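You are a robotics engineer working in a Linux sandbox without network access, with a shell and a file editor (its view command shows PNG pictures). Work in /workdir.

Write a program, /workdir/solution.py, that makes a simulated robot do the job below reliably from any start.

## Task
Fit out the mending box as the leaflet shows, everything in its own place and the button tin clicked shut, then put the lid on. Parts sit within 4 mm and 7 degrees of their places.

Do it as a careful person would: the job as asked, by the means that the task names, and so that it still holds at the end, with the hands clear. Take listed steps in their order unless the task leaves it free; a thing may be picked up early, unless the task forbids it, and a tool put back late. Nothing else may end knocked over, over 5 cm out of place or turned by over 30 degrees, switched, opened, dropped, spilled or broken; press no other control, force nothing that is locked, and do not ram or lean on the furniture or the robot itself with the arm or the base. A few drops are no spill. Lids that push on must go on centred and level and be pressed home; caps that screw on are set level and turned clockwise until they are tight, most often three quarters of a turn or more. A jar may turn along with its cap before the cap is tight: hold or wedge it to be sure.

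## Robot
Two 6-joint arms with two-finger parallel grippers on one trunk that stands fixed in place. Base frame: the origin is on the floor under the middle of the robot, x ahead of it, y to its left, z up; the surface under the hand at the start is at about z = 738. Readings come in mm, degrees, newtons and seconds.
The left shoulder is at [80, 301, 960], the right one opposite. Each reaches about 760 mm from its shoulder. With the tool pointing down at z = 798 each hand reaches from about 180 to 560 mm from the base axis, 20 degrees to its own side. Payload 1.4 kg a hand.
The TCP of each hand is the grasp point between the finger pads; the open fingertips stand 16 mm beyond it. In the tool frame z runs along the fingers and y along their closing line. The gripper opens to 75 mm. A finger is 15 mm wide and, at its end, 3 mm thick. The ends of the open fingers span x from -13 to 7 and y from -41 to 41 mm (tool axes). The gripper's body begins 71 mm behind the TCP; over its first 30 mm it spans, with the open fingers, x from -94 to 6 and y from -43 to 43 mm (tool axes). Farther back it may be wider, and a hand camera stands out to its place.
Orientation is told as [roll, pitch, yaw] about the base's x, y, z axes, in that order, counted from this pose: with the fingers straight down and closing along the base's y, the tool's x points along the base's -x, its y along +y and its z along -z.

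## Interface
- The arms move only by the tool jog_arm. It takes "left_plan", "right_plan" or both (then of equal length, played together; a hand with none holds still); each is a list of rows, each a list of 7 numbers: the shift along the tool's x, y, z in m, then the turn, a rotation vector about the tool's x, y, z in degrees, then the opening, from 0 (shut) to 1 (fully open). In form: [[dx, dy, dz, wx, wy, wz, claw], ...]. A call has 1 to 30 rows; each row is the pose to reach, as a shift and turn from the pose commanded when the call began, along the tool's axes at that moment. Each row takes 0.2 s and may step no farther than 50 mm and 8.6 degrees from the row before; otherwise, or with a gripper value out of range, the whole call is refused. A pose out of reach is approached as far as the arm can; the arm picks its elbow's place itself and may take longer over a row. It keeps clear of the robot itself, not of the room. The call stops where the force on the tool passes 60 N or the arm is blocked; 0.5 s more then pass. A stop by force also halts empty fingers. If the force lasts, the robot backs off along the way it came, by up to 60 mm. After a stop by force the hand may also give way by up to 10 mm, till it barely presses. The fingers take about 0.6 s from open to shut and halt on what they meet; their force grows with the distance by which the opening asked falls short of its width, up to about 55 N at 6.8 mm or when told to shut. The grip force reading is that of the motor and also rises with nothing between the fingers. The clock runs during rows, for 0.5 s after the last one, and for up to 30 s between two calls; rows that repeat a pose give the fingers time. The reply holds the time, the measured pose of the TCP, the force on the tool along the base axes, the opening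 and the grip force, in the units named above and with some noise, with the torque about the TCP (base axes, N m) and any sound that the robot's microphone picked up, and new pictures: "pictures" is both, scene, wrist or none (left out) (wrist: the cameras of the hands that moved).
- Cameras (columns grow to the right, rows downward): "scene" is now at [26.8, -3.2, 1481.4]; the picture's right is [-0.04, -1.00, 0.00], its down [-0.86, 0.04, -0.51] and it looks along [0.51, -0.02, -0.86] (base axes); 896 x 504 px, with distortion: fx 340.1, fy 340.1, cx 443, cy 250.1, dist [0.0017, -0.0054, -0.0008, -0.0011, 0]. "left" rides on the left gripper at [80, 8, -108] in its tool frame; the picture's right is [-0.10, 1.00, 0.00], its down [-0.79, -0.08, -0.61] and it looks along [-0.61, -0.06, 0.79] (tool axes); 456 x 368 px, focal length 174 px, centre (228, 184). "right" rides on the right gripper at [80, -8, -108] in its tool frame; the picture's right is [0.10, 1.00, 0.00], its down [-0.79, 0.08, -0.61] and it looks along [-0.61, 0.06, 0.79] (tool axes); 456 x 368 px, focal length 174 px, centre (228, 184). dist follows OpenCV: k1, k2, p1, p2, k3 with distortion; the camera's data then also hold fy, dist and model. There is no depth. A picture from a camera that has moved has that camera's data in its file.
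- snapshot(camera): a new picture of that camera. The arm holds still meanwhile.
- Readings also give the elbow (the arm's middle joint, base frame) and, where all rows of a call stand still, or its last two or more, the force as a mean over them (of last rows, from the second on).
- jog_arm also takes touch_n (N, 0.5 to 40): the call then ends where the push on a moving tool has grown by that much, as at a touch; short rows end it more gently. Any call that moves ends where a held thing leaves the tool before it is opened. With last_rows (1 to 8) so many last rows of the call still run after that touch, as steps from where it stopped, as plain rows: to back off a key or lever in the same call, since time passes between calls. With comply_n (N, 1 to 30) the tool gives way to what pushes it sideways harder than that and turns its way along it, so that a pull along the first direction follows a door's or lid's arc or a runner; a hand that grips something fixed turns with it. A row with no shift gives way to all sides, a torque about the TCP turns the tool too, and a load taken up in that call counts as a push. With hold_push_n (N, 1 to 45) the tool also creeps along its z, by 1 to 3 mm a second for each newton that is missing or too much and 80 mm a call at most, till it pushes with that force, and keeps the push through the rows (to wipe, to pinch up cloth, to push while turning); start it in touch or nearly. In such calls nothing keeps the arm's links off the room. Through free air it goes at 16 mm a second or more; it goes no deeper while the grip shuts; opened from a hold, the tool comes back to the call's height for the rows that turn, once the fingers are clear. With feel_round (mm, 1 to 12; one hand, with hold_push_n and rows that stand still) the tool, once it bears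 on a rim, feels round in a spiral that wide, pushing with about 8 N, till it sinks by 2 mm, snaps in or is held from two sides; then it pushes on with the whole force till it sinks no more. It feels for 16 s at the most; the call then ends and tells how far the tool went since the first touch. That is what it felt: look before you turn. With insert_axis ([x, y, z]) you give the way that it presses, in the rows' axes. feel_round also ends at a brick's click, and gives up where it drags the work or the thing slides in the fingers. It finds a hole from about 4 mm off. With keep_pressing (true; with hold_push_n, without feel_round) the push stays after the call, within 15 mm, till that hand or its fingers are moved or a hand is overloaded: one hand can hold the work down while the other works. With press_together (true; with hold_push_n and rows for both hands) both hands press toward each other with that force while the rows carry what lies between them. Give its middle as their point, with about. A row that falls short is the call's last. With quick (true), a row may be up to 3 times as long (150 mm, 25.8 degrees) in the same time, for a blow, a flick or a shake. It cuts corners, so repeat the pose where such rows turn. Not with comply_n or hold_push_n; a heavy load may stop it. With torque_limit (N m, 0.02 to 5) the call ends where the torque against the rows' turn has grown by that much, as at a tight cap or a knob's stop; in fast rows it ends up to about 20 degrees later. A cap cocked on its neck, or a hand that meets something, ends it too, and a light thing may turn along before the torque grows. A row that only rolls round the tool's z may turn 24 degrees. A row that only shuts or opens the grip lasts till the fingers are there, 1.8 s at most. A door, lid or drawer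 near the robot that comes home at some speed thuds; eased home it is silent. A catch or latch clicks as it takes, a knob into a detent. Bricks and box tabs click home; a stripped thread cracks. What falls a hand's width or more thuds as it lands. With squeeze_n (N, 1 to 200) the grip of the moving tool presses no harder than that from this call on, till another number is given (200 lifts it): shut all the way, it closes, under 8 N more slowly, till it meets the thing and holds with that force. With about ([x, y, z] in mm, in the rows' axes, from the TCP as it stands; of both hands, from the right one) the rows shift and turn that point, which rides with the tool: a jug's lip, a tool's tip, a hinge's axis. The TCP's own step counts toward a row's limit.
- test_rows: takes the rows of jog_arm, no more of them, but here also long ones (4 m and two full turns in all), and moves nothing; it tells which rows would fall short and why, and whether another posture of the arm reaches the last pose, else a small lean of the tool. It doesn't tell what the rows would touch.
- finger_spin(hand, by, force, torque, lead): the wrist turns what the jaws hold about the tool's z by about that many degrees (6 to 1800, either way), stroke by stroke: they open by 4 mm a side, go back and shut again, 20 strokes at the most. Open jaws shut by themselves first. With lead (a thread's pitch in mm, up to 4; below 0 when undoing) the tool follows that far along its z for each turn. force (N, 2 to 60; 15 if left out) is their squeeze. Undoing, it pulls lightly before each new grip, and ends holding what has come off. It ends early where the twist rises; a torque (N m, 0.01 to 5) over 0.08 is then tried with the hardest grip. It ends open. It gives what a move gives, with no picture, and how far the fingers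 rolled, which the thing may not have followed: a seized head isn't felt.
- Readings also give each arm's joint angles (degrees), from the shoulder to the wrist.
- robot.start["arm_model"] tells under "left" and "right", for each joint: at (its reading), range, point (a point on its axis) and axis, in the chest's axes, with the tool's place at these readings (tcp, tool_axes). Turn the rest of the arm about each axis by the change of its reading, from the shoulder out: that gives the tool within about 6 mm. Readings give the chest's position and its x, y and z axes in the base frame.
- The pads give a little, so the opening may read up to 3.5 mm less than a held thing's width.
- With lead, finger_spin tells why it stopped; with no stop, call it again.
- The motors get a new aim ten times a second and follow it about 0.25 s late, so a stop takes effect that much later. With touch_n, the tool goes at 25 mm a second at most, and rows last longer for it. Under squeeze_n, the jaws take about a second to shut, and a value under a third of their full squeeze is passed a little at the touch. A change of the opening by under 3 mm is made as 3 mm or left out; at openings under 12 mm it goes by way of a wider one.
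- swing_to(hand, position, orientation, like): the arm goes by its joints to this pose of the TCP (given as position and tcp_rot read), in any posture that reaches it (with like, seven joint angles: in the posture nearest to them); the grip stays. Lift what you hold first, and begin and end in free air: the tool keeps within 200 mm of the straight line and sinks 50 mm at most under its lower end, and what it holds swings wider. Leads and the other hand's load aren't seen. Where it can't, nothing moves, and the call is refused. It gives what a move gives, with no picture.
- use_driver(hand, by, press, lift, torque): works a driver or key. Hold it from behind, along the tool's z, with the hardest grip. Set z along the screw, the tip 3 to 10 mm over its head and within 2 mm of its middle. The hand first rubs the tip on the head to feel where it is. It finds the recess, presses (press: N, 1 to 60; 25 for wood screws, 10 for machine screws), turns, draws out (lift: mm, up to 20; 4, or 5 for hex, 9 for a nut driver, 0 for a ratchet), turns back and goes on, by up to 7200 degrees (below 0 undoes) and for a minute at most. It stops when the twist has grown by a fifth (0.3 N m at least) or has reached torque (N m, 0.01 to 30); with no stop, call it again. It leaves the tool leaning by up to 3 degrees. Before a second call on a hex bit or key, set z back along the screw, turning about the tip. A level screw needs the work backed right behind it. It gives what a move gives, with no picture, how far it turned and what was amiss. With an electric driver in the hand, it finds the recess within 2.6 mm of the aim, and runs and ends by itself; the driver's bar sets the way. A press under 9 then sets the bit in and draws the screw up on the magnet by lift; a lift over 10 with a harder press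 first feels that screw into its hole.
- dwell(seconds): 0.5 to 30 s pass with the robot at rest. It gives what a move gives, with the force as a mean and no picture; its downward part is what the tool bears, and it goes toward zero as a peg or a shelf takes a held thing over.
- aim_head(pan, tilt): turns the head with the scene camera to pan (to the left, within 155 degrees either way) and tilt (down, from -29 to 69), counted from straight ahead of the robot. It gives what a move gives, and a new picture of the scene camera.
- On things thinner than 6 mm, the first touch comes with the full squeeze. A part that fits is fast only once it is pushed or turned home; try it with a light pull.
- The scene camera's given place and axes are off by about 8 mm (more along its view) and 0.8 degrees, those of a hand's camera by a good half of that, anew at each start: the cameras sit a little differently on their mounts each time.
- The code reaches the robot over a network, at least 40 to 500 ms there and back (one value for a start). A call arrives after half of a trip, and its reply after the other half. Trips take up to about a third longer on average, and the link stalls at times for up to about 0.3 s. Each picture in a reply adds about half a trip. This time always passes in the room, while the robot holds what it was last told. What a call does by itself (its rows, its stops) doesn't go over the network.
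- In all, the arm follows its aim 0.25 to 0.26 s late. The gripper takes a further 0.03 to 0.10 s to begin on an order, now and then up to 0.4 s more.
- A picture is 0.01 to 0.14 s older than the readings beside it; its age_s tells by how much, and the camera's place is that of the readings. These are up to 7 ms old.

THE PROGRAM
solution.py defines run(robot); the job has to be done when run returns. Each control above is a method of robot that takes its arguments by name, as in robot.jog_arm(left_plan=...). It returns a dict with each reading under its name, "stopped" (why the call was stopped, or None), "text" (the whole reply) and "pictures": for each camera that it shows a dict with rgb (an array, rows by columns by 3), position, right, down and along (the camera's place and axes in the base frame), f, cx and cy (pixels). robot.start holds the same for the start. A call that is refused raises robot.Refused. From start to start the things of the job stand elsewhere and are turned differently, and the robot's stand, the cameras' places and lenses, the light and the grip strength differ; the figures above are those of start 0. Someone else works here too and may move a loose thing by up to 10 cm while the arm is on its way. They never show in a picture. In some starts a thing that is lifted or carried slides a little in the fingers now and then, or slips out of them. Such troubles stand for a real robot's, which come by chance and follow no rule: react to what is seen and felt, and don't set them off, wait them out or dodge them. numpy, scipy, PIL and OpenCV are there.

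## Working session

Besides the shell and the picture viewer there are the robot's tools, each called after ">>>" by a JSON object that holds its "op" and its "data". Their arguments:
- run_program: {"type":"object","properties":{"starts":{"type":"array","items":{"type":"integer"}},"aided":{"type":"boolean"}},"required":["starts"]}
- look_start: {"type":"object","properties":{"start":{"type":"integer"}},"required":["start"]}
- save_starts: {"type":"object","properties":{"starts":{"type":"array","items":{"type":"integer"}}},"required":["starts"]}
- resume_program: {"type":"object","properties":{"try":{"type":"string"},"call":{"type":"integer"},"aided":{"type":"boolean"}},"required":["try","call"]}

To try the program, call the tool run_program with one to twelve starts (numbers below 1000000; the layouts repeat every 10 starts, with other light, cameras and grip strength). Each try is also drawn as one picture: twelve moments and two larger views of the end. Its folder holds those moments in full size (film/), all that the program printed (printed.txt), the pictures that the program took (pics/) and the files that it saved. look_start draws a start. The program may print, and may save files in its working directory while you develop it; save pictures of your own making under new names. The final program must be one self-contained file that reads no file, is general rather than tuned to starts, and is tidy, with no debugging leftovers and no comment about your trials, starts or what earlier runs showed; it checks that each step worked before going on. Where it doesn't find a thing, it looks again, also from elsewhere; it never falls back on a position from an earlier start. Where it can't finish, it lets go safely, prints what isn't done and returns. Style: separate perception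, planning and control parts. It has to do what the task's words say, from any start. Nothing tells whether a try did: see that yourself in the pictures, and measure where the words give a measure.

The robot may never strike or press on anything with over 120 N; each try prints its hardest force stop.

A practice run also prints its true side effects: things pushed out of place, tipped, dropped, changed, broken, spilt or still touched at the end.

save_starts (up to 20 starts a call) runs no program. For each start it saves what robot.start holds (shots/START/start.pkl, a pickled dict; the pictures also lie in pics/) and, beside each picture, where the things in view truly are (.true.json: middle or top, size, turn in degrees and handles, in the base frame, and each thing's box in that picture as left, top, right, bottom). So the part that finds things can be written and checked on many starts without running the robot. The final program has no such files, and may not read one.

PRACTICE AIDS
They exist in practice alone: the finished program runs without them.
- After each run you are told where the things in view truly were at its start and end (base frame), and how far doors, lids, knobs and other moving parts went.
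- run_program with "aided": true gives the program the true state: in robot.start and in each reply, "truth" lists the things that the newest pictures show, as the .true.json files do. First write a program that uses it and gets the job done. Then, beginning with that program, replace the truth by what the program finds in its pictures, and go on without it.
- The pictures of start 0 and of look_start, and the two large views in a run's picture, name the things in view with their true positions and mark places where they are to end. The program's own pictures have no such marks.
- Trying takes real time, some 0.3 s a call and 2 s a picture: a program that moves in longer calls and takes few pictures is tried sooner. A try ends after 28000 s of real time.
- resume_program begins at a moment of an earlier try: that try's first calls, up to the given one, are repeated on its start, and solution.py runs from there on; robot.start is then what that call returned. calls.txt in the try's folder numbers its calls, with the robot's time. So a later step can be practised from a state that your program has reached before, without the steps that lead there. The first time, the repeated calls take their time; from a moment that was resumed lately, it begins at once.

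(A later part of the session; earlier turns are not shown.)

```bash
cd /workdir && ls src dev && wc -l src/*.py && cat src/g_control.py
```

```text
dev:
arm.pkl
armfit.py
armfit2.py
armfit3.py
ba0.py
box.pkl
boxfit.py
build.py
cal1.pkl
cal1.py
cal2.py
cal3.py
cal4.pkl
cal4.py
cal5.py
cal6.py
cat.py
dbg.py
det1.py
det1_0.pkl
det1_1.pkl
det1_2.pkl
det1_3.pkl
det1_4.pkl
det1_5.pkl
det1_6.pkl
det1_7.pkl
det1_8.pkl
det1_9.pkl
det2.py
det3.py
det4.py
det4s.py
dv.py
ed.py
ex1.py
ex2.py
ex3.py
ex5.py
ex6.py
ex7.py
fit2.pkl
fit2.py
fit3.py
fit4.py
fr1.py
fr2.py
hand1.pkl
hand1.py
hand2.py
hand3.py
hand4.py
hand5.py
held1.py
held2.py
hooks.py
ins.py
jt.py
kin0.py
lg.sh
lid1.py
mis.sh
mkheld.py
mkset.py
mont.py
ovm.py
paint.pkl
paint.py
paint2.py
par.json
pic.py
rp.py
se.py
sf.py
sg.py
shapes.py
slips.py
so1.py
st.py
stat.py
sv.py
svl.py
t1.py
te.py
tr.py
w0.pkl
w1.pkl
w2.pkl
w3.pkl
w4.pkl
w5.pkl
w6.pkl
w7.pkl
w8.pkl
w9.pkl
wrap.py

src:
a_geometry.py
b_models.py
c_vision.py
c_vision2.py
d_calibration.py
e_world.py
f_planning.py
g_control.py
   343 src/a_geometry.py
   328 src/b_models.py
   201 src/c_vision.py
   232 src/c_vision2.py
   158 src/d_calibration.py
   596 src/e_world.py
   306 src/f_planning.py
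   671 src/g_control.py
  2835 total


# ======================================================================================
# Control
# ======================================================================================

HOVER = 7.0
SWAYS = np.vstack([np.tile(1.8 * ring(7), (3, 1)), 0 * UP])
TAPS = np.vstack([np.zeros((2, 3)), 1.6 * ring(3), -2.6 * ring(3)])


class Mishap(Exception):
    """A step has not gone as planned."""


class Load:
    """A part in a hand; grip is the tool's pose in the part's frame and width the opening that it takes."""

    def __init__(self, side, part, grip, width):
        self.side, self.part, self.grip, self.width = side, part, grip, width


class Arms:
    """Moves the hands to true poses and takes their pictures."""

    def __init__(self, robot, world, planner):
        self.robot, self.world, self.planner, self.reply = robot, world, planner, robot.start
        self.commanded = {side: tool_read(robot.start, side) for side in SIDES}
        self.opening = dict.fromkeys(SIDES, FULL_OPENING)
        self.load, self.clicked = None, False

    def tool(self, side):
        return self.world.calibration.true_tool(side, tool_read(self.reply, side))

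    def tools(self):
        return {side: self.tool(side) for side in SIDES}

    def width(self, side):
        return self.reply[side + "_grip_width"]

    def jog(self, plans, **options):
        """Plays rows through the readings given for each hand; returns whether the call ended early."""
        for side, readings in plans.items():
            steps = [difference(inverse(self.commanded[side]) @ T, np.eye(4)) for T in readings]
            options[side + "_plan"] = [np.r_[step[:3] / 1000, step[3:], self.opening[side] / FULL_OPENING].tolist() for step in steps]
        self.reply = self.robot.jog_arm(**options)
        self.clicked |= any(sound in self.reply["text"] for sound in ("click", "snap"))
        ended = bool(self.reply["stopped"]) or "out of reach" in self.reply["text"] or "hold_push_n" in options
        if "left the tool" in self.reply["text"]:
            self.reply = self.robot.dwell(seconds=1.5)
        for side, readings in plans.items():
            read = tool_read(self.reply, side)
            for T in (readings[:1] if ended else readings) + [read]:
                self.world.calibration.travelled(side, T)
            self.commanded[side] = read if ended else readings[-1]
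        self.mind_load()
        return ended

    def mind_load(self):
        load = self.load
        if load:
            load.part.T = self.tool(load.side) @ inverse(load.grip)
            if self.width(load.side) < 0.4 * load.width:
                load.part.forget()
                self.load = None
                raise Mishap("it slipped out of the fingers")

    def follow(self, side, tools, step=30.0, **options):
        """Moves through true poses in rows of at most so many mm; returns whether it was stopped."""
        ahead = [reachable(side, self.world.calibration.reading_for(side, tool)) for tool in tools]
        while ahead:
            readings = []
            for last, T in zip([self.commanded[side]] + ahead, ahead):
                rows = int(np.ceil((np.linalg.norm(difference(T, last).reshape(2, 3), axis=1) / (step, 6.5)).max()))
                readings += [between(last, T, (k + 1) / rows) for k in range(rows)]
            if readings and self.jog({side: readings[:24]}, **options):
                return True
            ahead = readings[24:]
        return False

    def slide(self, side, tool, step=12.0, **options):
        return self.follow(side, [tool], step, **options)

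    def shortfall(self, side, tool):
        """By how many mm and degrees a true pose lies beyond what the arm can do."""
        reading = self.world.calibration.reading_for(side, tool)
        return length(difference(reachable(side, reading), reading))

    def lag(self, side):
        """How far a hand stands above where it is told to be."""
        return self.reply[side + "_position"][2] - self.commanded[side][2, 3]

    def lower(self, side, tool, force=2.5):
        """Moves down to a pose in short steps, until the hand bears on something; returns how far above the pose it has ended."""
        free, short = self.lag(side), self.tool(side)[2, 3] - tool[2, 3]
        height = short - free
        for _ in range(int(abs(short) / 4) + 6):
            height -= min(short, 5)
            self.slide(side, raised(tool, height))
            pressed, short = self.lag(side) - free, self.tool(side)[2, 3] - tool[2, 3]
            if pressed > (1 if self.reply[side + "_contact_force"][2] > force else force + 7):
                self.slide(side, raised(tool, height + pressed - 1))
                break
            if short < 1 or self.reply["stopped"]:
                break
        return short

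    def shimmy(self, side, tool, size=1.0):
        """Moves slowly to a near pose, swaying in small circles on the way."""
        start, goal = self.commanded[side], self.world.calibration.reading_for(side, tool)
        self.jog({side: [reachable(side, moved(between(start, goal, (k + 1) / len(SWAYS)), size * sway)) for k, sway in enumerate(SWAYS)]})

    def droop(self, side):
        """The shift and turn by which a load pulls a hand off its command; swaying first undoes the joints' friction."""
        self.jog({side: [reachable(side, moved(self.commanded[side], sway)) for sway in SWAYS]})
        return difference(tool_read(self.reply, side), self.commanded[side]).reshape(2, 3)

    def points(self, side):
        """Points on a hand and on what it holds, in the tool's frame."""
        points = hand_points(round(max(self.width(side), self.opening[side])))
        if self.load and self.load.side == side:
            points = np.vstack([points, self.load.part.at(inverse(self.load.grip)).outward(self.load.part.corners)])
        return points

    def strain(self):
        """What the loaded hand bears, in N; a level torque that its load does not explain counts as a weight 50 mm off."""
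        side, part = self.load.side, self.load.part
        force, torque = self.reply[side + "_contact_force"], np.array(self.reply[side + "_torque"])
        own = np.cross(part.centre - self.tool(side)[:3, 3], force) / 1000
        return 20 * min(length(torque[:2]), length((torque - own)[:2])) - force[2]

    def snagged(self):
        """Whether the hand bears more than its load can weigh."""
        return self.strain() > (10.5 if self.load.part.reach > LARGE else 5.5)

    def wait(self, seconds):
        self.reply = self.robot.dwell(seconds=seconds)
        self.mind_load()

    def raise_load(self, height):
        """Raises the held part round the platform's edge. If its holder comes along, it is put back and worked loose, or else let go."""
        side, part, start = self.load.side, self.load.part, self.tool(self.load.side)
        way = [off_platform(raised(start, rise), self.points(side)) for rise in np.linspace(0, height, int(height / 9) + 2)[1:]]
        for sway in (1, 2, 3, None):
            self.follow(side, way[:7])
            if not self.snagged():
                return self.follow(side, way[7:])
            self.slide(side, start, 6.0)
            if sway:
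                self.shimmy(side, way[:3][-1], sway)
        self.let_go()
        raise Mishap("it is stuck")

    def lift_load(self):
        """Raises the held part above all things."""
        self.raise_load(max(self.world.table + CEILING - self.load.part.foot, 10) + 4)

    def let_go(self):
        """Opens the fingers a little and lifts them clear."""
        load, self.load = self.load, None
        self.set_fingers(load.side, load.width + 0.7 * PLAY)
        self.slide(load.side, raised(self.tool(load.side), 55), 8.0)

    def travel(self, side, goal):
        """Goes over the things to a pose, after taking the other arm out of the way if need be."""
        points = self.points(side)
        poses, room = self.planner.path(side, self.tools(), goal, points)
        for azimuth in (0, 60):
            if room <= 18 and not (self.load and self.load.side != side):
                self.draw_in(other(side), azimuth)
                poses, room = self.planner.path(side, self.tools(), goal, points)
        if room < 0:
            raise Mishap("there is no clear way for the hand")
        if self.follow(side, poses[1:]):
            raise Mishap("the arm met something on its way")

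    def draw_in(self, side, azimuth):
        """Takes a hand high and near its shoulder, and at least so many degrees round to its own side."""
        joints, outward = joints_for(side, self.tool(side)), OUTWARD[side]
        for goal in drawn_in(side, joints[0], joints[5]), drawn_in(side, outward * max(outward * joints[0], azimuth), joints[5] / 2):
            self.follow(side, self.planner.path(side, self.tools(), goal, self.points(side))[0][1:], 45.0)

    def set_fingers(self, side, opening, squeeze=200):
        self.opening[side] = min(opening, FULL_OPENING)
        self.jog({side: [self.commanded[side]]}, squeeze_n=squeeze)

    def look(self, *sides):
        """Views of the hands' cameras, taken at one moment; the pause also shows where the hands come to rest."""
        self.jog({side: [self.commanded[side]] for side in sides}, pictures="wrist")
        for side in sides:
            self.commanded[side] = between(self.commanded[side], tool_read(self.reply, side), 0.4)
        return [self.world.view(self.reply, side) for side in sides]

    def overview(self):
        """Views of the whole table from the head, with the arms out of the way."""
        for side in SIDES:
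            self.draw_in(side, 88)
        return [self.world.view(self.robot.aim_head(pan=pan, tilt=56), "scene") for pan in (30, -15)]


class Job:
    """Puts the parts in, step by step, and sees to it that each has got to its place."""

    TRIES = 7

    def __init__(self, robot):
        self.world = World(robot.start)
        self.planner = Planner(self.world)
        self.arms = Arms(robot, self.world, self.planner)
        self.misfits = 0

    # ---- looking

    def look(self, *sides):
        """Views of the hands' cameras, set right by the box where they show it."""
        world, views = self.world, self.arms.look(*sides)
        for view in views:
            if world.overlooks_box(view):
                self.misfits = 0 if world.take_bearing(view) else self.misfits + 1
        if self.misfits >= 3:
            self.misfits = 0
            world.find_box_again(self.arms.overview())
            raise Mishap("the box was not where it had been")
        return [world.place_camera(view) for view in views]

    def go_to_see(self, body, sides=SIDES, eyes=(), margin=18.0, busy=()):
        """Takes the better placed of some hands to where it sees a body; returns that hand, or None."""
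        tools = self.arms.tools()
        _, tool, side = min(((*self.planner.viewpoint(side, tools, body, eyes, margin, busy), side) for side in sides), key=lambda o: o[0])
        if tool is None:
            return None
        self.arms.opening[side] = FULL_OPENING
        self.arms.travel(side, tool)
        return side

    def view_of(self, body, views=(), sides=SIDES):
        """A list with one more view of a body, unless no hand can get to see it."""
        side = self.go_to_see(body, sides, [view.eye for view in views])
        return [*views, *(self.look(side) if side else ())]

    def get_bearings(self):
        """Finds the box, learns the errors of arms and cameras from views of it, and then finds all else."""
        world, overview = self.world, self.arms.overview()
        if not world.find_box(overview):
            raise Mishap("the box was not found")
        world.balance_colours(overview)
        world.survey(overview)
        for side in SIDES[::-1]:
            views = []
            while len(views) < 7 and self.go_to_see(world.box, [side], [view.eye for view in views], 45 if len(views) < 3 else 20):
                views += self.arms.look(side)
                if len(views) == 3:
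                    world.calibration.mount_camera(side, views)
                for view in views if len(views) >= 3 else ():
                    view.registered or world.register(view, 7, 100)
            if sum(view.registered for view in views) < 3:
                raise Mishap(f"the {side} hand's camera does not make out the box")
            world.balance_colours([world.place_camera(view) for view in views])
        world.calibration.fix_frame()
        world.survey(overview)
        self.search_overview(overview)

    def search_overview(self, overview):
        for view in overview:
            self.world.search_for(self.world.unsure(), [view])

    def study(self, part):
        """Looks at a loose part from as many sides as it takes to know its pose; returns the views."""
        world, views = self.world, []
        for count in range(4):
            views = self.view_of(part, views, [nearer_side(part)])
            if not views or part.reach < TINY and count < 2:
                continue
            if part.reach < TINY:
                world.scrutinise(part, views)
                break
            found = world.review(part, world.steady(part, views))
            if part.T is None or part.parked:
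                break
            plain = part.certainty > SURE and abs(part.T[2, 2]) > 0.99
            if found and (abs(world.notch_side(part, views)) > 0.6 if part.notch else count >= min(int(part.failures) + (not plain), 2)):
                break
        return views

    def examine(self, part):
        """Looks closely at a loose part and its neighbours; returns the views, or none if the part is not there."""
        world, views = self.world, self.study(part)
        if not views or part.T is None:
            return []
        world.review_tray(views)
< truncated lines 408-498 >
...ot get round it")

    def grasp(self, part, side, tool, planned, width):
        """Lowers the hand to a pose and closes the fingers on a part; where they meet the foot of a handle, a little higher."""
        arms = self.arms
        for rise in (0, 5)[:1 + (part.reach > LARGE)]:
            arms.lower(side, raised(tool, rise), 3)
            arms.set_fingers(side, 0, part.squeeze)
            if max(width - 4.5, 0.4) < arms.width(side) < width + 3:
                grip = inverse(part.T) @ arms.tool(side)
                arms.load = Load(side, part, moved(grip, grip[:3, 1] * ((planned - grip)[:3, 3] @ grip[:3, 1])), arms.width(side))
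                return
            arms.set_fingers(side, arms.width(side) + PLAY + width * (arms.width(side) < width))
        raise Mishap("the fingers did not close on it as they should")

    def shed_tray(self, planned, width):
        """If the held lid is jammed in a tray, holds it a little way up until the tray's weight has drawn that off it.

        The lid gives in the fingers too, so now and then it is set down and gripped anew.
        """
        arms, side, part = self.arms, self.arms.load.side, self.arms.load.part
        place, eased = part.T, 0
        arms.slide(side, self.aim(place, 26), 8.0)
        if not arms.snagged():
            return
        limit = arms.strain() / 2
        while eased < 2 and part.patience > 0:
            arms.slide(side, self.aim(place, 26 + 8 * eased), 8.0)
            arms.wait(25)
            eased, part.patience = (eased + 1) * (arms.strain() < limit), part.patience - 25
            self.sight_load(None)
            if length((arms.load.grip - planned)[:3, 3]) > 6:
                arms.lower(side, self.aim(place, -5))
                arms.load = None
                arms.set_fingers(side, width + PLAY)
                self.grasp(part, side, part.T @ planned, planned, width)

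    def take(self, part, side, tool, width, views):
        """Picks a part up with a planned grip, which is aimed anew once the fingers are round it."""
        planned = inverse(part.T) @ tool
        part.misgrips.append(tool)
        self.grasp(part, side, self.straddle(part, side, planned, width, views), planned, width)
        part.origins, part.letdowns, part.misgrips = part.origins + [part.T], [], []
        part.seated = part.parked = self.arms.clicked = False
        if part.reach > LARGE and not self.world.over_box(part):
            self.shed_tray(planned, width)
        self.arms.lift_load()

    def sight_load(self, watcher):
        """Finds how the held part sits in the fingers; returns by how many mm that differs from what was thought."""
        load = self.arms.load
        views = self.look(*filter(None, (watcher, load.side)))
        self.arms.mind_load()
        body = self.world.in_hand(load.part, self.arms.tool(load.side), views) or load.part
        shift, turn = load.part.gap(body.T, load.part.T)
        load.part.T, load.grip = body.T, inverse(body.T) @ self.arms.tool(load.side)
        return shift + np.radians(turn) * body.reach

    def watcher_for(self, station, *others):
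        """Takes the free hand to where it sees the mouth of a holder differently from the carrying hand and others."""
        arms, load = self.arms, self.arms.load
        eyes = [carry(arms.tool(side), self.world.calibration.mounts[side][:3, 3]) for side in (load.side, *filter(None, others))]
        busy = [arms.tool(load.side), self.aim(station.T, station.mouth + HOVER), self.aim(station.T, station.mouth / 2)]
        return self.go_to_see(load.part.at(raised(station.T, station.mouth + HOVER)), [other(load.side)], eyes, busy=busy)

    def bring(self, stations):
        """Carries the held part over the best of some stations; returns that one and the hand that watches."""
        arms, load, watcher = self.arms, self.arms.load, None
        for _ in range(3):
            cost, station, tool = self.planner.put(load.part, load.side, load.grip, load.width, stations)
            if cost > 6 * REGRIP and len(stations) == 1:
                stations = stations + self.planner.stopovers(load.part, stations[0])
                cost, station, tool = self.planner.put(load.part, load.side, load.grip, load.width, stations)
            if tool is None:
                raise Mishap("it cannot be put down as it is held")
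            arms.travel(load.side, raised(tool, max(self.world.table + CEILING - load.part.at(station.T).foot, station.mouth + 15)))
            watcher = self.watcher_for(station) if station.mouth else None
            if self.sight_load(watcher) < 8:
                break
        return station, watcher

    def aim(self, target, height):
        """The pose of the tool that has the held part so high over a target."""
        load = self.arms.load
        tool = raised(load.part.likest(target, load.part.T), height) @ load.grip
        if self.arms.shortfall(load.side, tool) > 4:
            raise Mishap("it has shifted in the fingers by more than the arm can make up for")
        return tool

    def dip(self, target, mouth, end):
        """Starts a divider into its slots: one end goes in first and finds the wall, which lines up the other."""
        load, along = self.arms.load, end * target[:3, 0]
        tilt = np.cross(UP, along) * np.degrees(5 / load.part.reach)
        self.arms.slide(load.side, self.aim(moved(target, -2.5 * along, tilt), mouth + HOVER))
        self.arms.shimmy(load.side, self.aim(moved(target, -2.5 * along, tilt), mouth - 1))
        self.arms.slide(load.side, self.aim(moved(target, 2 * along, tilt), mouth - 2))
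        self.arms.shimmy(load.side, self.aim(moved(target, 2 * along, tilt / 2), mouth - 8))
        self.arms.slide(load.side, self.aim(target, mouth - 12))

    def sink(self, target, mouth, droop):
        """Lowers the held part to a target and works it past what it meets; returns whether it is in.

        A round part that is well within its holder is left to slide the rest of the way, unless that has failed before.
        """
        arms, side, part = self.arms, self.arms.load.side, self.arms.load.part
        slack, large = 7 if part.clicks else 2, part.reach > LARGE
        short = arms.lower(side, moved(self.aim(target, -4), *-droop * (1, 1, 0))) - 4
        for force in (2.5, 5, 10):
            if (short > slack or large) if force < 5 else slack < short < mouth - 5:
                arms.shimmy(side, self.aim(target, short - 3), 1 + large)
                short = arms.lower(side, self.aim(target, -4), force) - 4
            if length((part.centre - part.at(target).centre)[:2]) > 4.5 + part.reach / 20:
                return False
            if part.turns == ROUND and part.failures < 2 and short < mouth / 3:
                return True
        return short < slack + 1.5

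    def insert(self, station, seat, watcher):
        """Lines the held part up over its holder and lowers it in; while it meets the rim, it tries a little to the side."""
        world, arms, side, part = self.world, self.arms, self.arms.load.side, self.arms.load.part
        droop = arms.droop(side) if part.reach > LARGE else np.zeros((2, 3))
        for attempt, offset in enumerate(TAPS):
            if attempt == 3:
                watcher = self.watcher_for(station, watcher) or watcher
            for _ in range(3):
                arms.slide(side, moved(self.aim(world.box.T @ seat, station.mouth + HOVER), *-droop))
                if self.sight_load(watcher) < 2:
                    break
            target = moved(world.box.T @ seat, offset * (1 + (part.reach > LARGE)))
            if part.paint == "ply":
                self.dip(target, station.mouth, (-1) ** attempt)
            if (part.paint != "ply" or self.sight_load(watcher) < 5) and self.sink(target, station.mouth, droop):
                return
            world.calibration.box_may_have_moved(0.5)
            rim = part.at(world.box.T @ seat).foot + station.mouth
            arms.raise_load(max(rim - part.foot, 0) + HOVER + part.reach / 6)
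            self.sight_load(watcher)
        raise Mishap("it does not go into its holder")

    def set_down(self, target):
        self.arms.slide(self.arms.load.side, self.aim(target, 12))
        self.arms.lower(self.arms.load.side, self.aim(target, -15))
        self.arms.let_go()

    def press_home(self, part):
        """Presses on the middle of a lid, harder and harder until it clicks."""
        arms = self.arms
        side, tool = self.planner.press(part)
        if tool is None:
            raise Mishap("no hand can press on it")
        arms.opening[side] = 0
        arms.travel(side, raised(tool, 15))
        for force in (30, 45):
            if not arms.clicked:
                arms.lower(side, raised(tool, -8))
                arms.jog({side: [arms.commanded[side]] * 15}, hold_push_n=force, insert_axis=(-tool[2, :3]).tolist())
                arms.jog({side: [arms.commanded[side]] * 10}, hold_push_n=1, insert_axis=(-tool[2, :3]).tolist())
                arms.slide(side, raised(tool, 5))
        arms.slide(side, raised(tool, 50))
        if part.clicks and not arms.clicked:
            raise Mishap("it did not click")

    def check(self, part, views=()):
        """Whether a part is seen in its place; it is looked at from more sides before it counts as out of it."""
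        for _ in range(3):
            if views and self.world.check_seat(part, views[-2:]):
                return True
            views = self.view_of(part.at(self.world.seat(part)), views)
        return bool(views) and self.world.check_seat(part, views[-2:])

    def secure(self, part, *sides):
        """Presses a lid home, and makes sure that a part that has been put in sits in its place."""
        if part.lid:
            self.press_home(part)
        if not self.check(part, self.look(*sides) if sides else ()):
            raise Mishap("it does not sit in its place")

    def move(self, part, views, aside):
        """Takes a part up once and puts it aside, or into its seat or, failing that, where it is better placed for it."""
        part.letdowns.append(part.centre)
        side, tool, width, stations = self.hover(part, aside, views)
        self.take(part, side, tool, width, views)
        station, watcher = self.bring(stations)
        if not station.mouth:
            self.set_down(station.T)
            return
        seat = inverse(self.world.box.T) @ station.T if station.onward else part.seat
        self.insert(station, seat, watcher)
        self.arms.let_go()
        self.world.calibration.box_may_have_moved(0.3)
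        if station.onward:
            part.T, part.certainty, part.parked = self.world.box.T @ seat, 1.0, True
        else:
            self.secure(part, *filter(None, (watcher, side)))

    def advance(self, part):
        """Moves a part, or one that is in its way. A lid that lies askew on the box comes off first, so that the box can be seen."""
        world, last = self.world, part is self.world.parts[-1]
        if last and not world.glazed() and not self.inspect():
            raise Mishap("the box is not ready for it")
        views = self.find(part)
        if world.at_seat(part) and not part.lid:
            part.seated = True
        elif world.at_seat(part) and (self.arms.clicked or not part.clicks):
            self.secure(part)
        elif culprit := world.intruder(part) or self.planner.hindrance(part):
            self.move(culprit, self.find(culprit), not twins(part, culprit))
        else:
            self.move(part, views, last and world.glazed())

    def recover(self):
        """Puts down what is held: on a free spot or, failing that, where it came from or on whatever is under it."""
        arms = self.arms
        for _ in range(2):
                if arms.load:
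                    arms.lift_load()
                    self.set_down(self.bring(self.planner.dumps(arms.load.part))[0].T)
            if load := arms.load:
                arms.travel(load.side, reachable(load.side, raised(load.part.origins[-1] @ load.grip, CEILING)))
            if load := arms.load:
                arms.lower(load.side, raised(arms.tool(load.side), self.world.table - load.part.foot))
                arms.let_go()

    # ---- the job as a whole

    def prepare(self):
        """Gets its bearings, from the beginning again if that fails; returns whether it has them."""
        for _ in range(3):
            try:
                self.get_bearings()
                return True
            except Exception as trouble:
                reason = str(trouble)
                self.world.start_afresh(self.arms.robot.start)
        print(f"Not done: nothing is put into the mending box ({reason}).")
        return False

    def attempt(self, part):
        """Goes on with a part until it is in or something goes wrong; each move counts as a small failure."""
        try:
            while not part.seated and part.failures < self.TRIES:
                part.failures += 0.25
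                self.advance(part)
        except Exception as trouble:
            part.failures, part.trouble = part.failures + 0.75, str(trouble)
            self.recover()

    def urgency(self, part):
        """Within a step, parts that are easy to get at come first, and of those the ones with the longest way."""
        if part.T is None:
            return int(part.failures), True, 0.0
        return int(part.failures), self.planner.difficulty(part) > 3 * REGRIP, -length(self.world.seat(part)[:3, 3] - part.centre)

    def next_part(self):
        """The part to go on with, if any; a lid waits until all before it is in."""
        complete = True
        for step in self.world.steps:
            pending = [part for part in step if not part.seated and part.failures < self.TRIES and (complete or not part.lid)]
            if pending:
                return min(pending, key=self.urgency)
            complete &= all(part.seated for part in step)
        return None

    def inspect(self):
        """Whether all parts are still seen in their places, before the box is closed."""
        views = self.view_of(self.world.box, self.view_of(self.world.box))
        return all([self.check(part, views) for part in self.world.parts[:-1] if part.paint != "tin"])

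    def fit_out(self):
        while part := self.next_part():
            self.attempt(part)

    def finish(self):
        """Takes the hands clear, and tells what is not done."""
        self.recover()
        for side in SIDES:
                self.arms.draw_in(side, 30)
        for part in self.world.parts:
            if not part.seated:
                print(f"Not done: the {part.name} is not in its place ({part.trouble}).")


def run(robot):
    job = Job(robot)
    if job.prepare():
        job.fit_out()
    job.finish()
```

```bash
cd /workdir && sed -n 270,375p src/g_control.py
```

```text
        for count in range(4):
            views = self.view_of(part, views, [nearer_side(part)])
            if not views or part.reach < TINY and count < 2:
                continue
            if part.reach < TINY:
                world.scrutinise(part, views)
                break
            found = world.review(part, world.steady(part, views))
            if part.T is None or part.parked:
                break
            plain = part.certainty > SURE and abs(part.T[2, 2]) > 0.99
            if found and (abs(world.notch_side(part, views)) > 0.6 if part.notch else count >= min(int(part.failures) + (not plain), 2)):
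                break
        return views

    def examine(self, part):
        """Looks closely at a loose part and its neighbours; returns the views, or none if the part is not there."""
        world, views = self.world, self.study(part)
        if not views or part.T is None:
            return []
        world.review_tray(views)
        place = part.centre
        for neighbour in world.known(part):
            if neighbour.T is not None and not neighbour.seated and length(neighbour.centre - place) < part.reach + neighbour.reach + 45:
                world.review(neighbour, views)
        for count in range(len(views)):
            doubted = [neighbour for neighbour in world.unsure() if neighbour is not part and neighbour.reach < LARGE]
            world.search_for(doubted, views[:count + 1], round_about([place], part.reach + 90))
        if part.T is None:
            return []
        if part.notch and not part.parked and world.notch_side(part, views) < 0:
            part.T = part.T @ spin(180)
        return views

    def search(self, part, place):
        """Looks for the missing parts with a hand over a place, or with the head if there is no place."""
        world = self.world
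        if place is None:
            return self.search_overview(self.arms.overview())
        for view in self.view_of(part.at(part.standing(np.eye(4), (*place[:2], world.ground(place, part))))):
            world.search_for(world.unsure(), [view])

    def find(self, part):
        """Views that show a part where it now is. The longer it has to be searched for, the less is asked of a match."""
        places = [part.last_seen] * (part.last_seen is not None) + [None, *self.world.lookouts(), None]
        credit, part.examined, self.world.calibration.stray = 0.0, [], {}
        part.parked &= not part.letdowns
        for count in range(len(places) + 1):
            if part.T is not None:
                guess, views = part.centre, self.examine(part)
                part.examined.append(part.centre if views else guess)
                doubts = sum(length(part.examined[-1] - letdown) < 20 for letdown in part.letdowns)
                if views and part.certainty * 0.75 ** doubts > credit:
                    credit, match = part.certainty * 0.75 ** doubts, (part.T, part.certainty, views)
            if credit > np.interp(count, (0, 1, 6, 14), (0.8, 1, 1, 0)) * SURE or count == len(places):
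                break
            part.forget()
            self.search(part, places[count])
        part.examined = []
        if not credit:
            raise Mishap("it was not found")
        part.T, part.certainty, views = match
        self.planner.stretch_for(part)
        return views

    # ---- handling

    def confirm(self, part, side, views):
        """Fits a part anew with the view of the hand that is to take it. If that has let it down before, the fingers will tell."""
        before = part.T
        self.world.review(part, self.world.steady(part, views + self.look(side)))
        if part.T is None and len(part.letdowns) < 2:
            raise Mishap("it is no longer where it was")
        part.T = before if part.T is None else part.T

    def hover(self, part, aside, views):
        """Plans a grip and takes a hand over it, again if the view from there shows that the plan does not hold."""
        arms, planner = self.arms, self.planner
        for _ in range(3):
            cost, side, tool, width, stations = planner.pick(part, aside)
            if not np.isfinite(cost):
                raise Mishap("no hand can get it to its place")
            planned, risk = part.T, planner.risk(part, tool, width)
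            arms.opening[side] = planner.opening_for(part, tool, width)
            arms.travel(side, raised(tool, max(45, part.top + 40 - tool[2, 3])))
            self.confirm(part, side, views[-2:])
            tool = part.likest(part.T, planned) @ inverse(planned) @ tool
            shift, turn = part.gap(part.T, planned)
            if shift < 8 and turn < 20 and planner.risk(part, tool, width) < 1.5 * risk + 3 and arms.shortfall(side, tool) < 3:
                return side, tool, width, stations
            planner.stretch_for(part)
        raise Mishap("it keeps moving")

    def straddle(self, part, side, grip, width, views):
        """Lowers the open fingers round a part, anew if they come down beside it; returns the pose in which to close them."""
        arms, tool = self.arms, part.T @ grip
        height = arms.tool(side)[2, 3] - tool[2, 3] - 14
        leeway = max(14 - min(length(point - grip[:3, 3]) for point, _, _ in part.pinches), 6)
        for _ in range(3):
            arms.slide(side, raised(tool, height))
            short = arms.lower(side, tool, 3)
            between_fingers = inverse(arms.tool(side)) @ part.T
            self.confirm(part, side, views[-1:])
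            planned = arms.tool(side) @ between_fingers
            part.T, (shift, turn) = part.likest(part.T, planned), part.gap(part.T, planned)
            if short <= leeway and shift < 8 and turn < 20:
```

```bash
cd /workdir && sed -n 1,330p src/e_world.py
```

```text
USUAL_TABLE = 740.0
TINY, LONG, LARGE = 20, 80, 150
DOUBTFUL, SURE = 0.09, 0.25
ASKEW = 4.5
FAR = 680

# How far a pose may be off, as three shifts and three turns; between the fingers they are along the tool's axes.
LOOSE, SHIFTED, SEATED = (4, 4, 5, 10, 10, 10), (3, 3, 3, 0.3, 0.3, 1), (1.5, 1.5, 2.5, 3, 3, 3)
HELD, SLIPPED, SWIVELLED = (1.5, 1, 1.5, 0.15, 0.15, 0.15), (3, 1, 3, 1, 7, 1), (2, 2, 2, 6, 6, 6)


def resting(thing):
    slide = max(2 * thing.grain, 3.5)
    return slide, slide, 0.9, 0.3, 0.3, min(np.degrees(1.5 * slide / thing.reach), 12)


def nearer_side(thing):
    return min(SIDES, key=lambda side: length(thing.centre - SHOULDERS[side]))


def far_out(part):
    """Whether a small part lies where an arm barely reaches it."""
    return part.reach < LONG and length((part.centre - SHOULDERS[nearer_side(part)])[:2]) > FAR


def claim(body):
    """How strongly the pictures speak for a match, against one of another thing in its place."""
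    return body.certainty * body.reach


def twins(a, b):
    """Whether two different things look the same."""
    return a.name != b.name and a.paint == b.paint and a.reach == b.reach


def best(bodies):
    return max(filter(None, bodies), key=lambda body: body.merit, default=None)


def best_supported(bodies):
    return max(bodies, key=lambda body: body.support)


def disc(radius):
    shifts = grid((radius, 1), (radius, 1), (0, 1))
    return shifts[np.linalg.norm(shifts, axis=1) <= radius]


class World:
    """What is known about the things on the table, and how pictures add to it."""

    def __init__(self, start):
        self.start_afresh(start)

    def start_afresh(self, start):
        self.calibration = Calibration(start)
        self.box = Thing("box", box_solids())
        self.table, self.top = USUAL_TABLE, (np.abs(MAP[..., :2] - (480, 50)) < (330, 680)).all(-1)
        self.balance = dict.fromkeys(("scene", *SIDES), 1)
        self.trays, self.furniture, self.steps, self.parts = [], [], [], []

    def fixed(self):
        return [thing for thing in (self.box, PLATFORM, *self.trays, *self.furniture) if thing.T is not None]

    def fittings(self):
        """The pegs and stands on the notions tray."""
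        return [Thing(tray.name, tray.solids[5:], tray.scale).at(tray.T) for tray in self.trays if tray.solids[5:]]

    def known(self, but=None):
        return [part for part in self.parts if part.T is not None and (but is None or part.name != but.name)]

    def large(self):
        return [self.box] + self.trays + [part for part in self.known() if part.reach > LARGE]

    def over_box(self, body):
        return body.T is not None and (np.abs(self.box.inward(body.centre)[:2]) < self.box.corners.max(0)[:2]).all()

    def glazed(self):
        """Whether the lid is over the box; its glass dims and mirrors what is under it."""
        return self.over_box(self.parts[-1])

    def neighbours(self, thing):
        return [part for part in self.known(thing) if part.reach <= LARGE]

    def rivals(self, body):
        """The loose parts that are thought to be in the very room that a body takes up."""
        return [part for part in self.neighbours(body) if not part.seated and max(
            (clearance(a.samples(), [b], 5) < 1.5).mean() for a, b in ((body, part), (part, body))) > 0.3]

    def unsure(self):
        return [part for part in self.parts if part.certainty <= SURE and not part.seated]

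    def perches(self, thing):
        """The loose parts that are wide and low enough for a small thing to rest on them."""
        return [part for part in self.neighbours(thing) if thing.reach < LONG and not part.seated and part.certainty > SURE
                and (np.ptp(part.outward(part.corners), axis=0) * (1, 1, -1) > (40, 40, -25)).all()]

    def perch_under(self, point, thing):
        return next((perch for perch in self.perches(thing) if length((point - perch.centre)[:2]) < 0.9 * perch.reach), None)

    def ground(self, point, thing):
        """The height of what a thing would rest on at a point."""
        if perch := self.perch_under(point, thing):
            return perch.top
        for holder in self.trays + [self.box] * bool(self.parts):
            if (np.abs(holder.inward(point)[:2]) < holder.bounds[0, 1, :2]).all():
                return self.table + holder.bounds[0, 1, 2] * holder.scale
        return self.table

    def seat(self, part):
        return self.box.T @ part.seat

    def at_seat(self, part):
        """Whether a part's pose is that of its seat, as nearly as it can be seen; under its lid the box may have slid unseen."""
        home = part.at(part.likest(self.seat(part), part.T))
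        strays = part.outward(part.corners) - home.outward(part.corners)
        if part.reach > LARGE:
            return np.abs(strays).max() < 20 and -5 < strays[:, 2].min() and strays[:, 2].max() < 4
        return (length((part.centre - home.centre) / (3.5, 3.5, 5)) < 1 and part.gap(part.T, home.T)[1] < max(6, 150 / part.reach)
                and np.linalg.norm(strays, axis=1).max() < 8)

    def intruder(self, part):
        """A loose part that lies in the seat of this one, or in the way down to it."""
        way = np.vstack([part.at(raised(self.seat(part), height)).samples() for height in (0, part.mouth)])
        return next((body for body in self.known(part) if not body.seated and body.certainty > SURE
                     and clearance(way, [body], 5).min() < 2), None)

    def lookouts(self):
        """Places over which to look for something that is missing, the likeliest first."""
        holders = self.trays[:1] + [self.box]
        places = [holder.outward(np.multiply(holder.bounds[0, 1], corner)) for holder in holders
                  for corner in ((0.5, 0.5, 0), (-0.5, -0.5, 0), (0.6, -0.6, 0), (-0.6, 0.6, 0))]
        spread = MAP[::55, ::55][(self.top & (REACHES.min(0) < 700) & ~footprints(self.furniture + holders))[::55, ::55]]
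        return places + sorted(spread, key=lambda place: length(place - holders[0].centre))

    # ---- views

    def view(self, reply, camera):
        view = View(reply["pictures"][camera], camera, reply)
        view.rgb = view.rgb * self.balance[camera]
        return self.place_camera(view)

    def place_camera(self, view):
        """Gives the view the camera pose and the hands that the readings imply."""
        view.T, view.spotter, view.hands = self.calibration.camera_pose(view), None, []
        for side in SIDES:
            tool = self.calibration.true_tool(side, tool_read(view.reply, side))
            view.hands.append(hand_body(round(view.reply[side + "_grip_width"])).at(tool))
            view.hands += limb_bodies(side, tool) if side != view.camera else []
        return view

    def balance_colours(self, views):
        """Takes the colour cast of one camera from how it sees the lining of the empty box."""
        floor = self.box.outward(grid((120, 8), (70, 8), (0, 1)) + UP * FLOOR)
        seen = np.vstack([view.sample(view.project(floor)[None])[0][view.sees(floor, [self.box] + view.hands, 0.1)]
                          for view in views]) + 1
        cast = np.median(seen / seen.mean(1, keepdims=True), 0) * np.mean(PAINT["lining"]) / PAINT["lining"]
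        self.balance[views[0].camera] = gains = np.float32(cast ** -0.7)
        for view in views:
            view.rgb, view.spotter = view.rgb * gains, None

    def spotter(self, view, thing):
        backdrop = [body for body in self.fixed() + self.known() if body.reach > LARGE and body.name != thing.name] + view.hands
        if view.spotter is None or view.spotter.backdrop != backdrop:
            view.spotter = Spotter(view, backdrop, self.table, self.top)
        return view.spotter

    def in_view(self, part, view):
        """The share of the part that the view shows."""
        return view.sees(part.samples(), self.fixed() + self.known(part) + view.hands, 5).mean()

    # ---- the box as the measuring mark

    def overlooks_box(self, view):
        return view.eye[2] > self.table + 95 and length(view.eye - self.box.centre) < 480 and view.shows(view.project(self.box.centre))

    def register(self, view, swing=0.0, limit=40, least=0.35):
        """Fits the camera of a view to the box and learns from that; swing is how far its aim may be off."""
        expected = self.place_camera(view).T
        own = view.hands[0 if view.camera == "left" else -1] if view.camera in SIDES else None

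        def sight():
            hands = [body.at(view.T @ inverse(expected) @ body.T) if body is own else body for body in view.hands]
            return view, self.box, self.known() + self.trays + hands

        def aim(x):
            view.T = moved(expected, turn=x, about=own.outward((-44, 0, -100)) if own else None)

        def arrange(x):
            view.T = moved(guess, *(x * spreads).reshape(2, 3))

        if swing:
            search(aim, grid(*[(swing, swing / 10)] * 3), sight())
        guess, spreads = view.T, np.repeat((10.0, 3.0) if swing else (4.0, 1.0), 3)
        _, covariance, outlines = fit(arrange, 6, lambda: [sight()], (8, 6, 4, 2) if swing else (5, 2))
        view.agreement = agreement(outlines, 30)
        noise = 0.6 * covariance * np.outer(spreads, spreads) + np.diag(np.repeat((0.05, 0.01), 3)) ** 2
        view.surprise = self.calibration.learn(view, self.box, noise, limit) if view.agreement > least else np.inf
        self.move_box(self.calibration.box_pose)
        self.place_camera(view)
        view.registered = view.surprise < limit
        return view.registered

    def take_bearing(self, view):
        """Registers a view; if it does not fit, then either the arm is off or the box has moved."""
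        if self.glazed():
            self.register(view)
            return True
        covariance = self.calibration.covariance.copy()
        for distance, swing, least in ((0, 0, 0.35), (0.7, 0, 0.35), (3, 2, 0.4), (0, 7, 0.5), (15, 7, 0.5)):
            self.calibration.box_may_have_moved(distance)
            if self.register(view, swing, least=least):
                return True
            self.calibration.arm_may_be_off(view.camera)
        self.calibration.covariance = covariance
        return False

    def move_box(self, T):
        for part in self.known():
            if part.seated or part.parked:
                part.T = T @ inverse(self.box.T) @ part.T
        self.calibration.state[:4] = [*T[:3, 3], heading(T[:3, 0])]
        self.box.T, self.box.scale, self.table = self.calibration.box_pose, self.calibration.scale, T[2, 3]

    # ---- poses of single things

    def fitted(self, thing, T, views, spreads, axes=np.eye(3)):
        """The thing in the pose near T at which its edges fall on those in the views, of which the last counts as true."""
        body, views = thing.at(T), [copy.copy(view) for view in views]
        centre, cameras = body.centre, [view.T for view in views]

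        def arrange(x):
            body.T = moved(T, *(x[:6] * spreads).reshape(2, 3) @ axes.T, centre)
            for view, camera, shift in zip(views, cameras, x[6:].reshape(-1, 3)):
                view.T = moved(camera, shift * (0.25 if view.registered and views[-1].registered else 1.5))

        scenery = self.fixed() + self.known(thing)
        spans = (7, 5, 3, 2) if thing.reach > LONG else (3, 2) if views[-1].camera == "scene" else (6, 3, 2)
        outlines = fit(arrange, 3 + 3 * len(views), lambda: [(view, body, scenery + view.hands) for view in views], spans)[2]
        body.agreement = agreement(outlines, 4)
        body.support = (body.agreement - 0.3) * sum(map(len, outlines))
        return body

    def rated(self, body, views):
        """Notes on a fitted body how much of the pictures it explains, and how certain that makes it."""
        rivals = self.rivals(body)
        others = [part for part in self.neighbours(body) if part not in rivals]
        areas = [Patch(self.spotter(view, body), body, body.centre, others, 0).match(body.T)[:2]
                 for view in views if view.shows(view.project(body.centre))]
        explained, in_view = np.sum(areas + [(0, 0)], 0)
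        if body.reach > LONG or self.perch_under(body.centre, body):
            explained = max(explained, in_view * (body.agreement - (0.45 if body.reach > LONG else 0.35)))
        body.merit = explained * (max(2 * body.agreement - 0.45, 0.01) if body.reach < TINY else body.agreement + 0.15)
        body.certainty = body.merit / (in_view + 0.15 * body.reach ** 2)
        stronger = [part for part in self.neighbours(body) if claim(part) > claim(body) or part.seated]
        if any(twins(body, part) and part.certainty > SURE for part in rivals):
            body.merit = body.certainty = 0.0
        if body.merit > 0 and (set(rivals) & set(stronger) or clearance(body.samples(), self.furniture + stronger, 5).min() < -1):
            body.merit, body.certainty = 0.35 * body.merit, 0.35 * body.certainty
        return body

    def accept(self, part, body):
        """Takes a match for the part, and drops the weaker ones of other parts in its place."""
        for rival in self.rivals(body):
            if claim(rival) < claim(body):
                rival.forget()
        part.T, part.certainty = body.T, body.certainty

    def rested(self, thing, T, view):
        """The nearest resting pose, at the same place in the view, and how many mm it differs from T."""
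        ups = np.array([(rest @ thing.symmetries)[:, 2, :3] for rest in thing.rests]).reshape(-1, 3) @ T[:3, :3].T
        up, centre = ups[ups[:, 2].argmax()], thing.at(T).centre
        T = moved(T, turn=unit(np.cross(up, UP)) * angle_between(up, UP), about=centre)
        drop, ray = self.ground(centre, thing) - thing.at(T).foot, unit(centre - view.eye)
        shift = np.r_[ray[:2] * drop * ray[2] / max(ray[2] ** 2, 0.3), drop]
        return moved(T, shift), np.hypot(drop, np.radians(angle_between(up, UP)) * min(thing.reach, 40))

    def refined(self, thing, T, views):
        """The thing fitted and rated near T: at rest on the ground, unless the pictures show that it leans or lies higher."""
        level, off = self.rested(thing, T, views[-1])
        still = self.rated(self.fitted(thing, level, views, resting(thing)), views)
        if off > ASKEW or len(views) > 1:
            free = self.rated(self.fitted(thing, T if off > ASKEW else still.T, views, LOOSE), views)
            if self.rested(thing, free.T, views[-1])[1] > ASKEW and free.merit > still.merit + (off <= ASKEW) * 0.1 * abs(still.merit):
                return free
        return still

    def spotted(self, thing, views, area):
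        """The best match for the thing within an area of the table, as seen in the last view; None if there is none."""
        spotter, matches = self.spotter(views[-1], thing), []
        others = [part for part in self.neighbours(thing) if part not in self.unsure()]
        ways = thing.ways_to_rest(np.degrees(3 * thing.grain / thing.reach))
        middle = np.mean([thing.at(rest).centre[2] - thing.at(rest).foot for rest in thing.rests])
        for place in spotter.places(thing, self.table + middle + 3, others, area, 5 if thing.reach < LARGE else 8):
            patch = Patch(spotter, thing, place, others, max(0.55 * thing.reach, 12))
            foot = [*place[:2], self.ground(place, thing) if isinstance(thing, Part) else self.table]
            found = sorted((patch.match(thing.standing(way, foot)) for way in ways), key=lambda match: -match[0])
            matches += [match for k, match in enumerate(found[:12]) if all(
                thing.gap(match[2], better[2])[1] > 40 for better in found[:k])]
        bodies, least = [], 0
        for gain, _, T in sorted(matches, key=lambda match: -match[0]):
            if gain > least and len(bodies) < 5 and (area & round_about([thing.at(T).centre], 15)).any():
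                bodies.append(self.refined(thing, T, views))
                least = max(least, gain * (0.45 if bodies[-1].agreement > 0.6 else 0.15))
        if not any(body.certainty > SURE for body in bodies):
            bodies += self.perched(thing, views, area)
        return best(bodies)

    def slid(self, thing, T, view, shifts):
        """The pose under that one of many shifts at which the thing's edges fall best on those of a view."""
        def arrange(shift):
            body.T = moved(T, shift)

        body = thing.at(T)
        search(arrange, shifts, (view, body, self.fixed() + self.known(thing) + view.hands))
        return body.T

    def any_way_up(self, thing, place, radius, views):
        """The thing in each way that it can rest near a place, fitted by its edges."""
        starts = [self.slid(thing, thing.standing(way, place), views[-1], disc(radius)) for way in thing.ways_to_rest(30)]
        return [self.fitted(thing, T, views, resting(thing)) for T in starts]

    def perched(self, thing, views, area):
        """The best match for a thing on top of each other one in an area, by its edges, since the two may be of one colour."""
        return [self.rated(best_supported(self.any_way_up(thing, (*perch.centre[:2], perch.top), 0.8 * perch.reach, views)), views)
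                for perch in self.perches(thing) if length(perch.centre - views[-1].eye) < 400
                and (area & round_about([perch.centre], perch.reach)).any() and self.in_view(perch, views[-1]) > 0.5]
```

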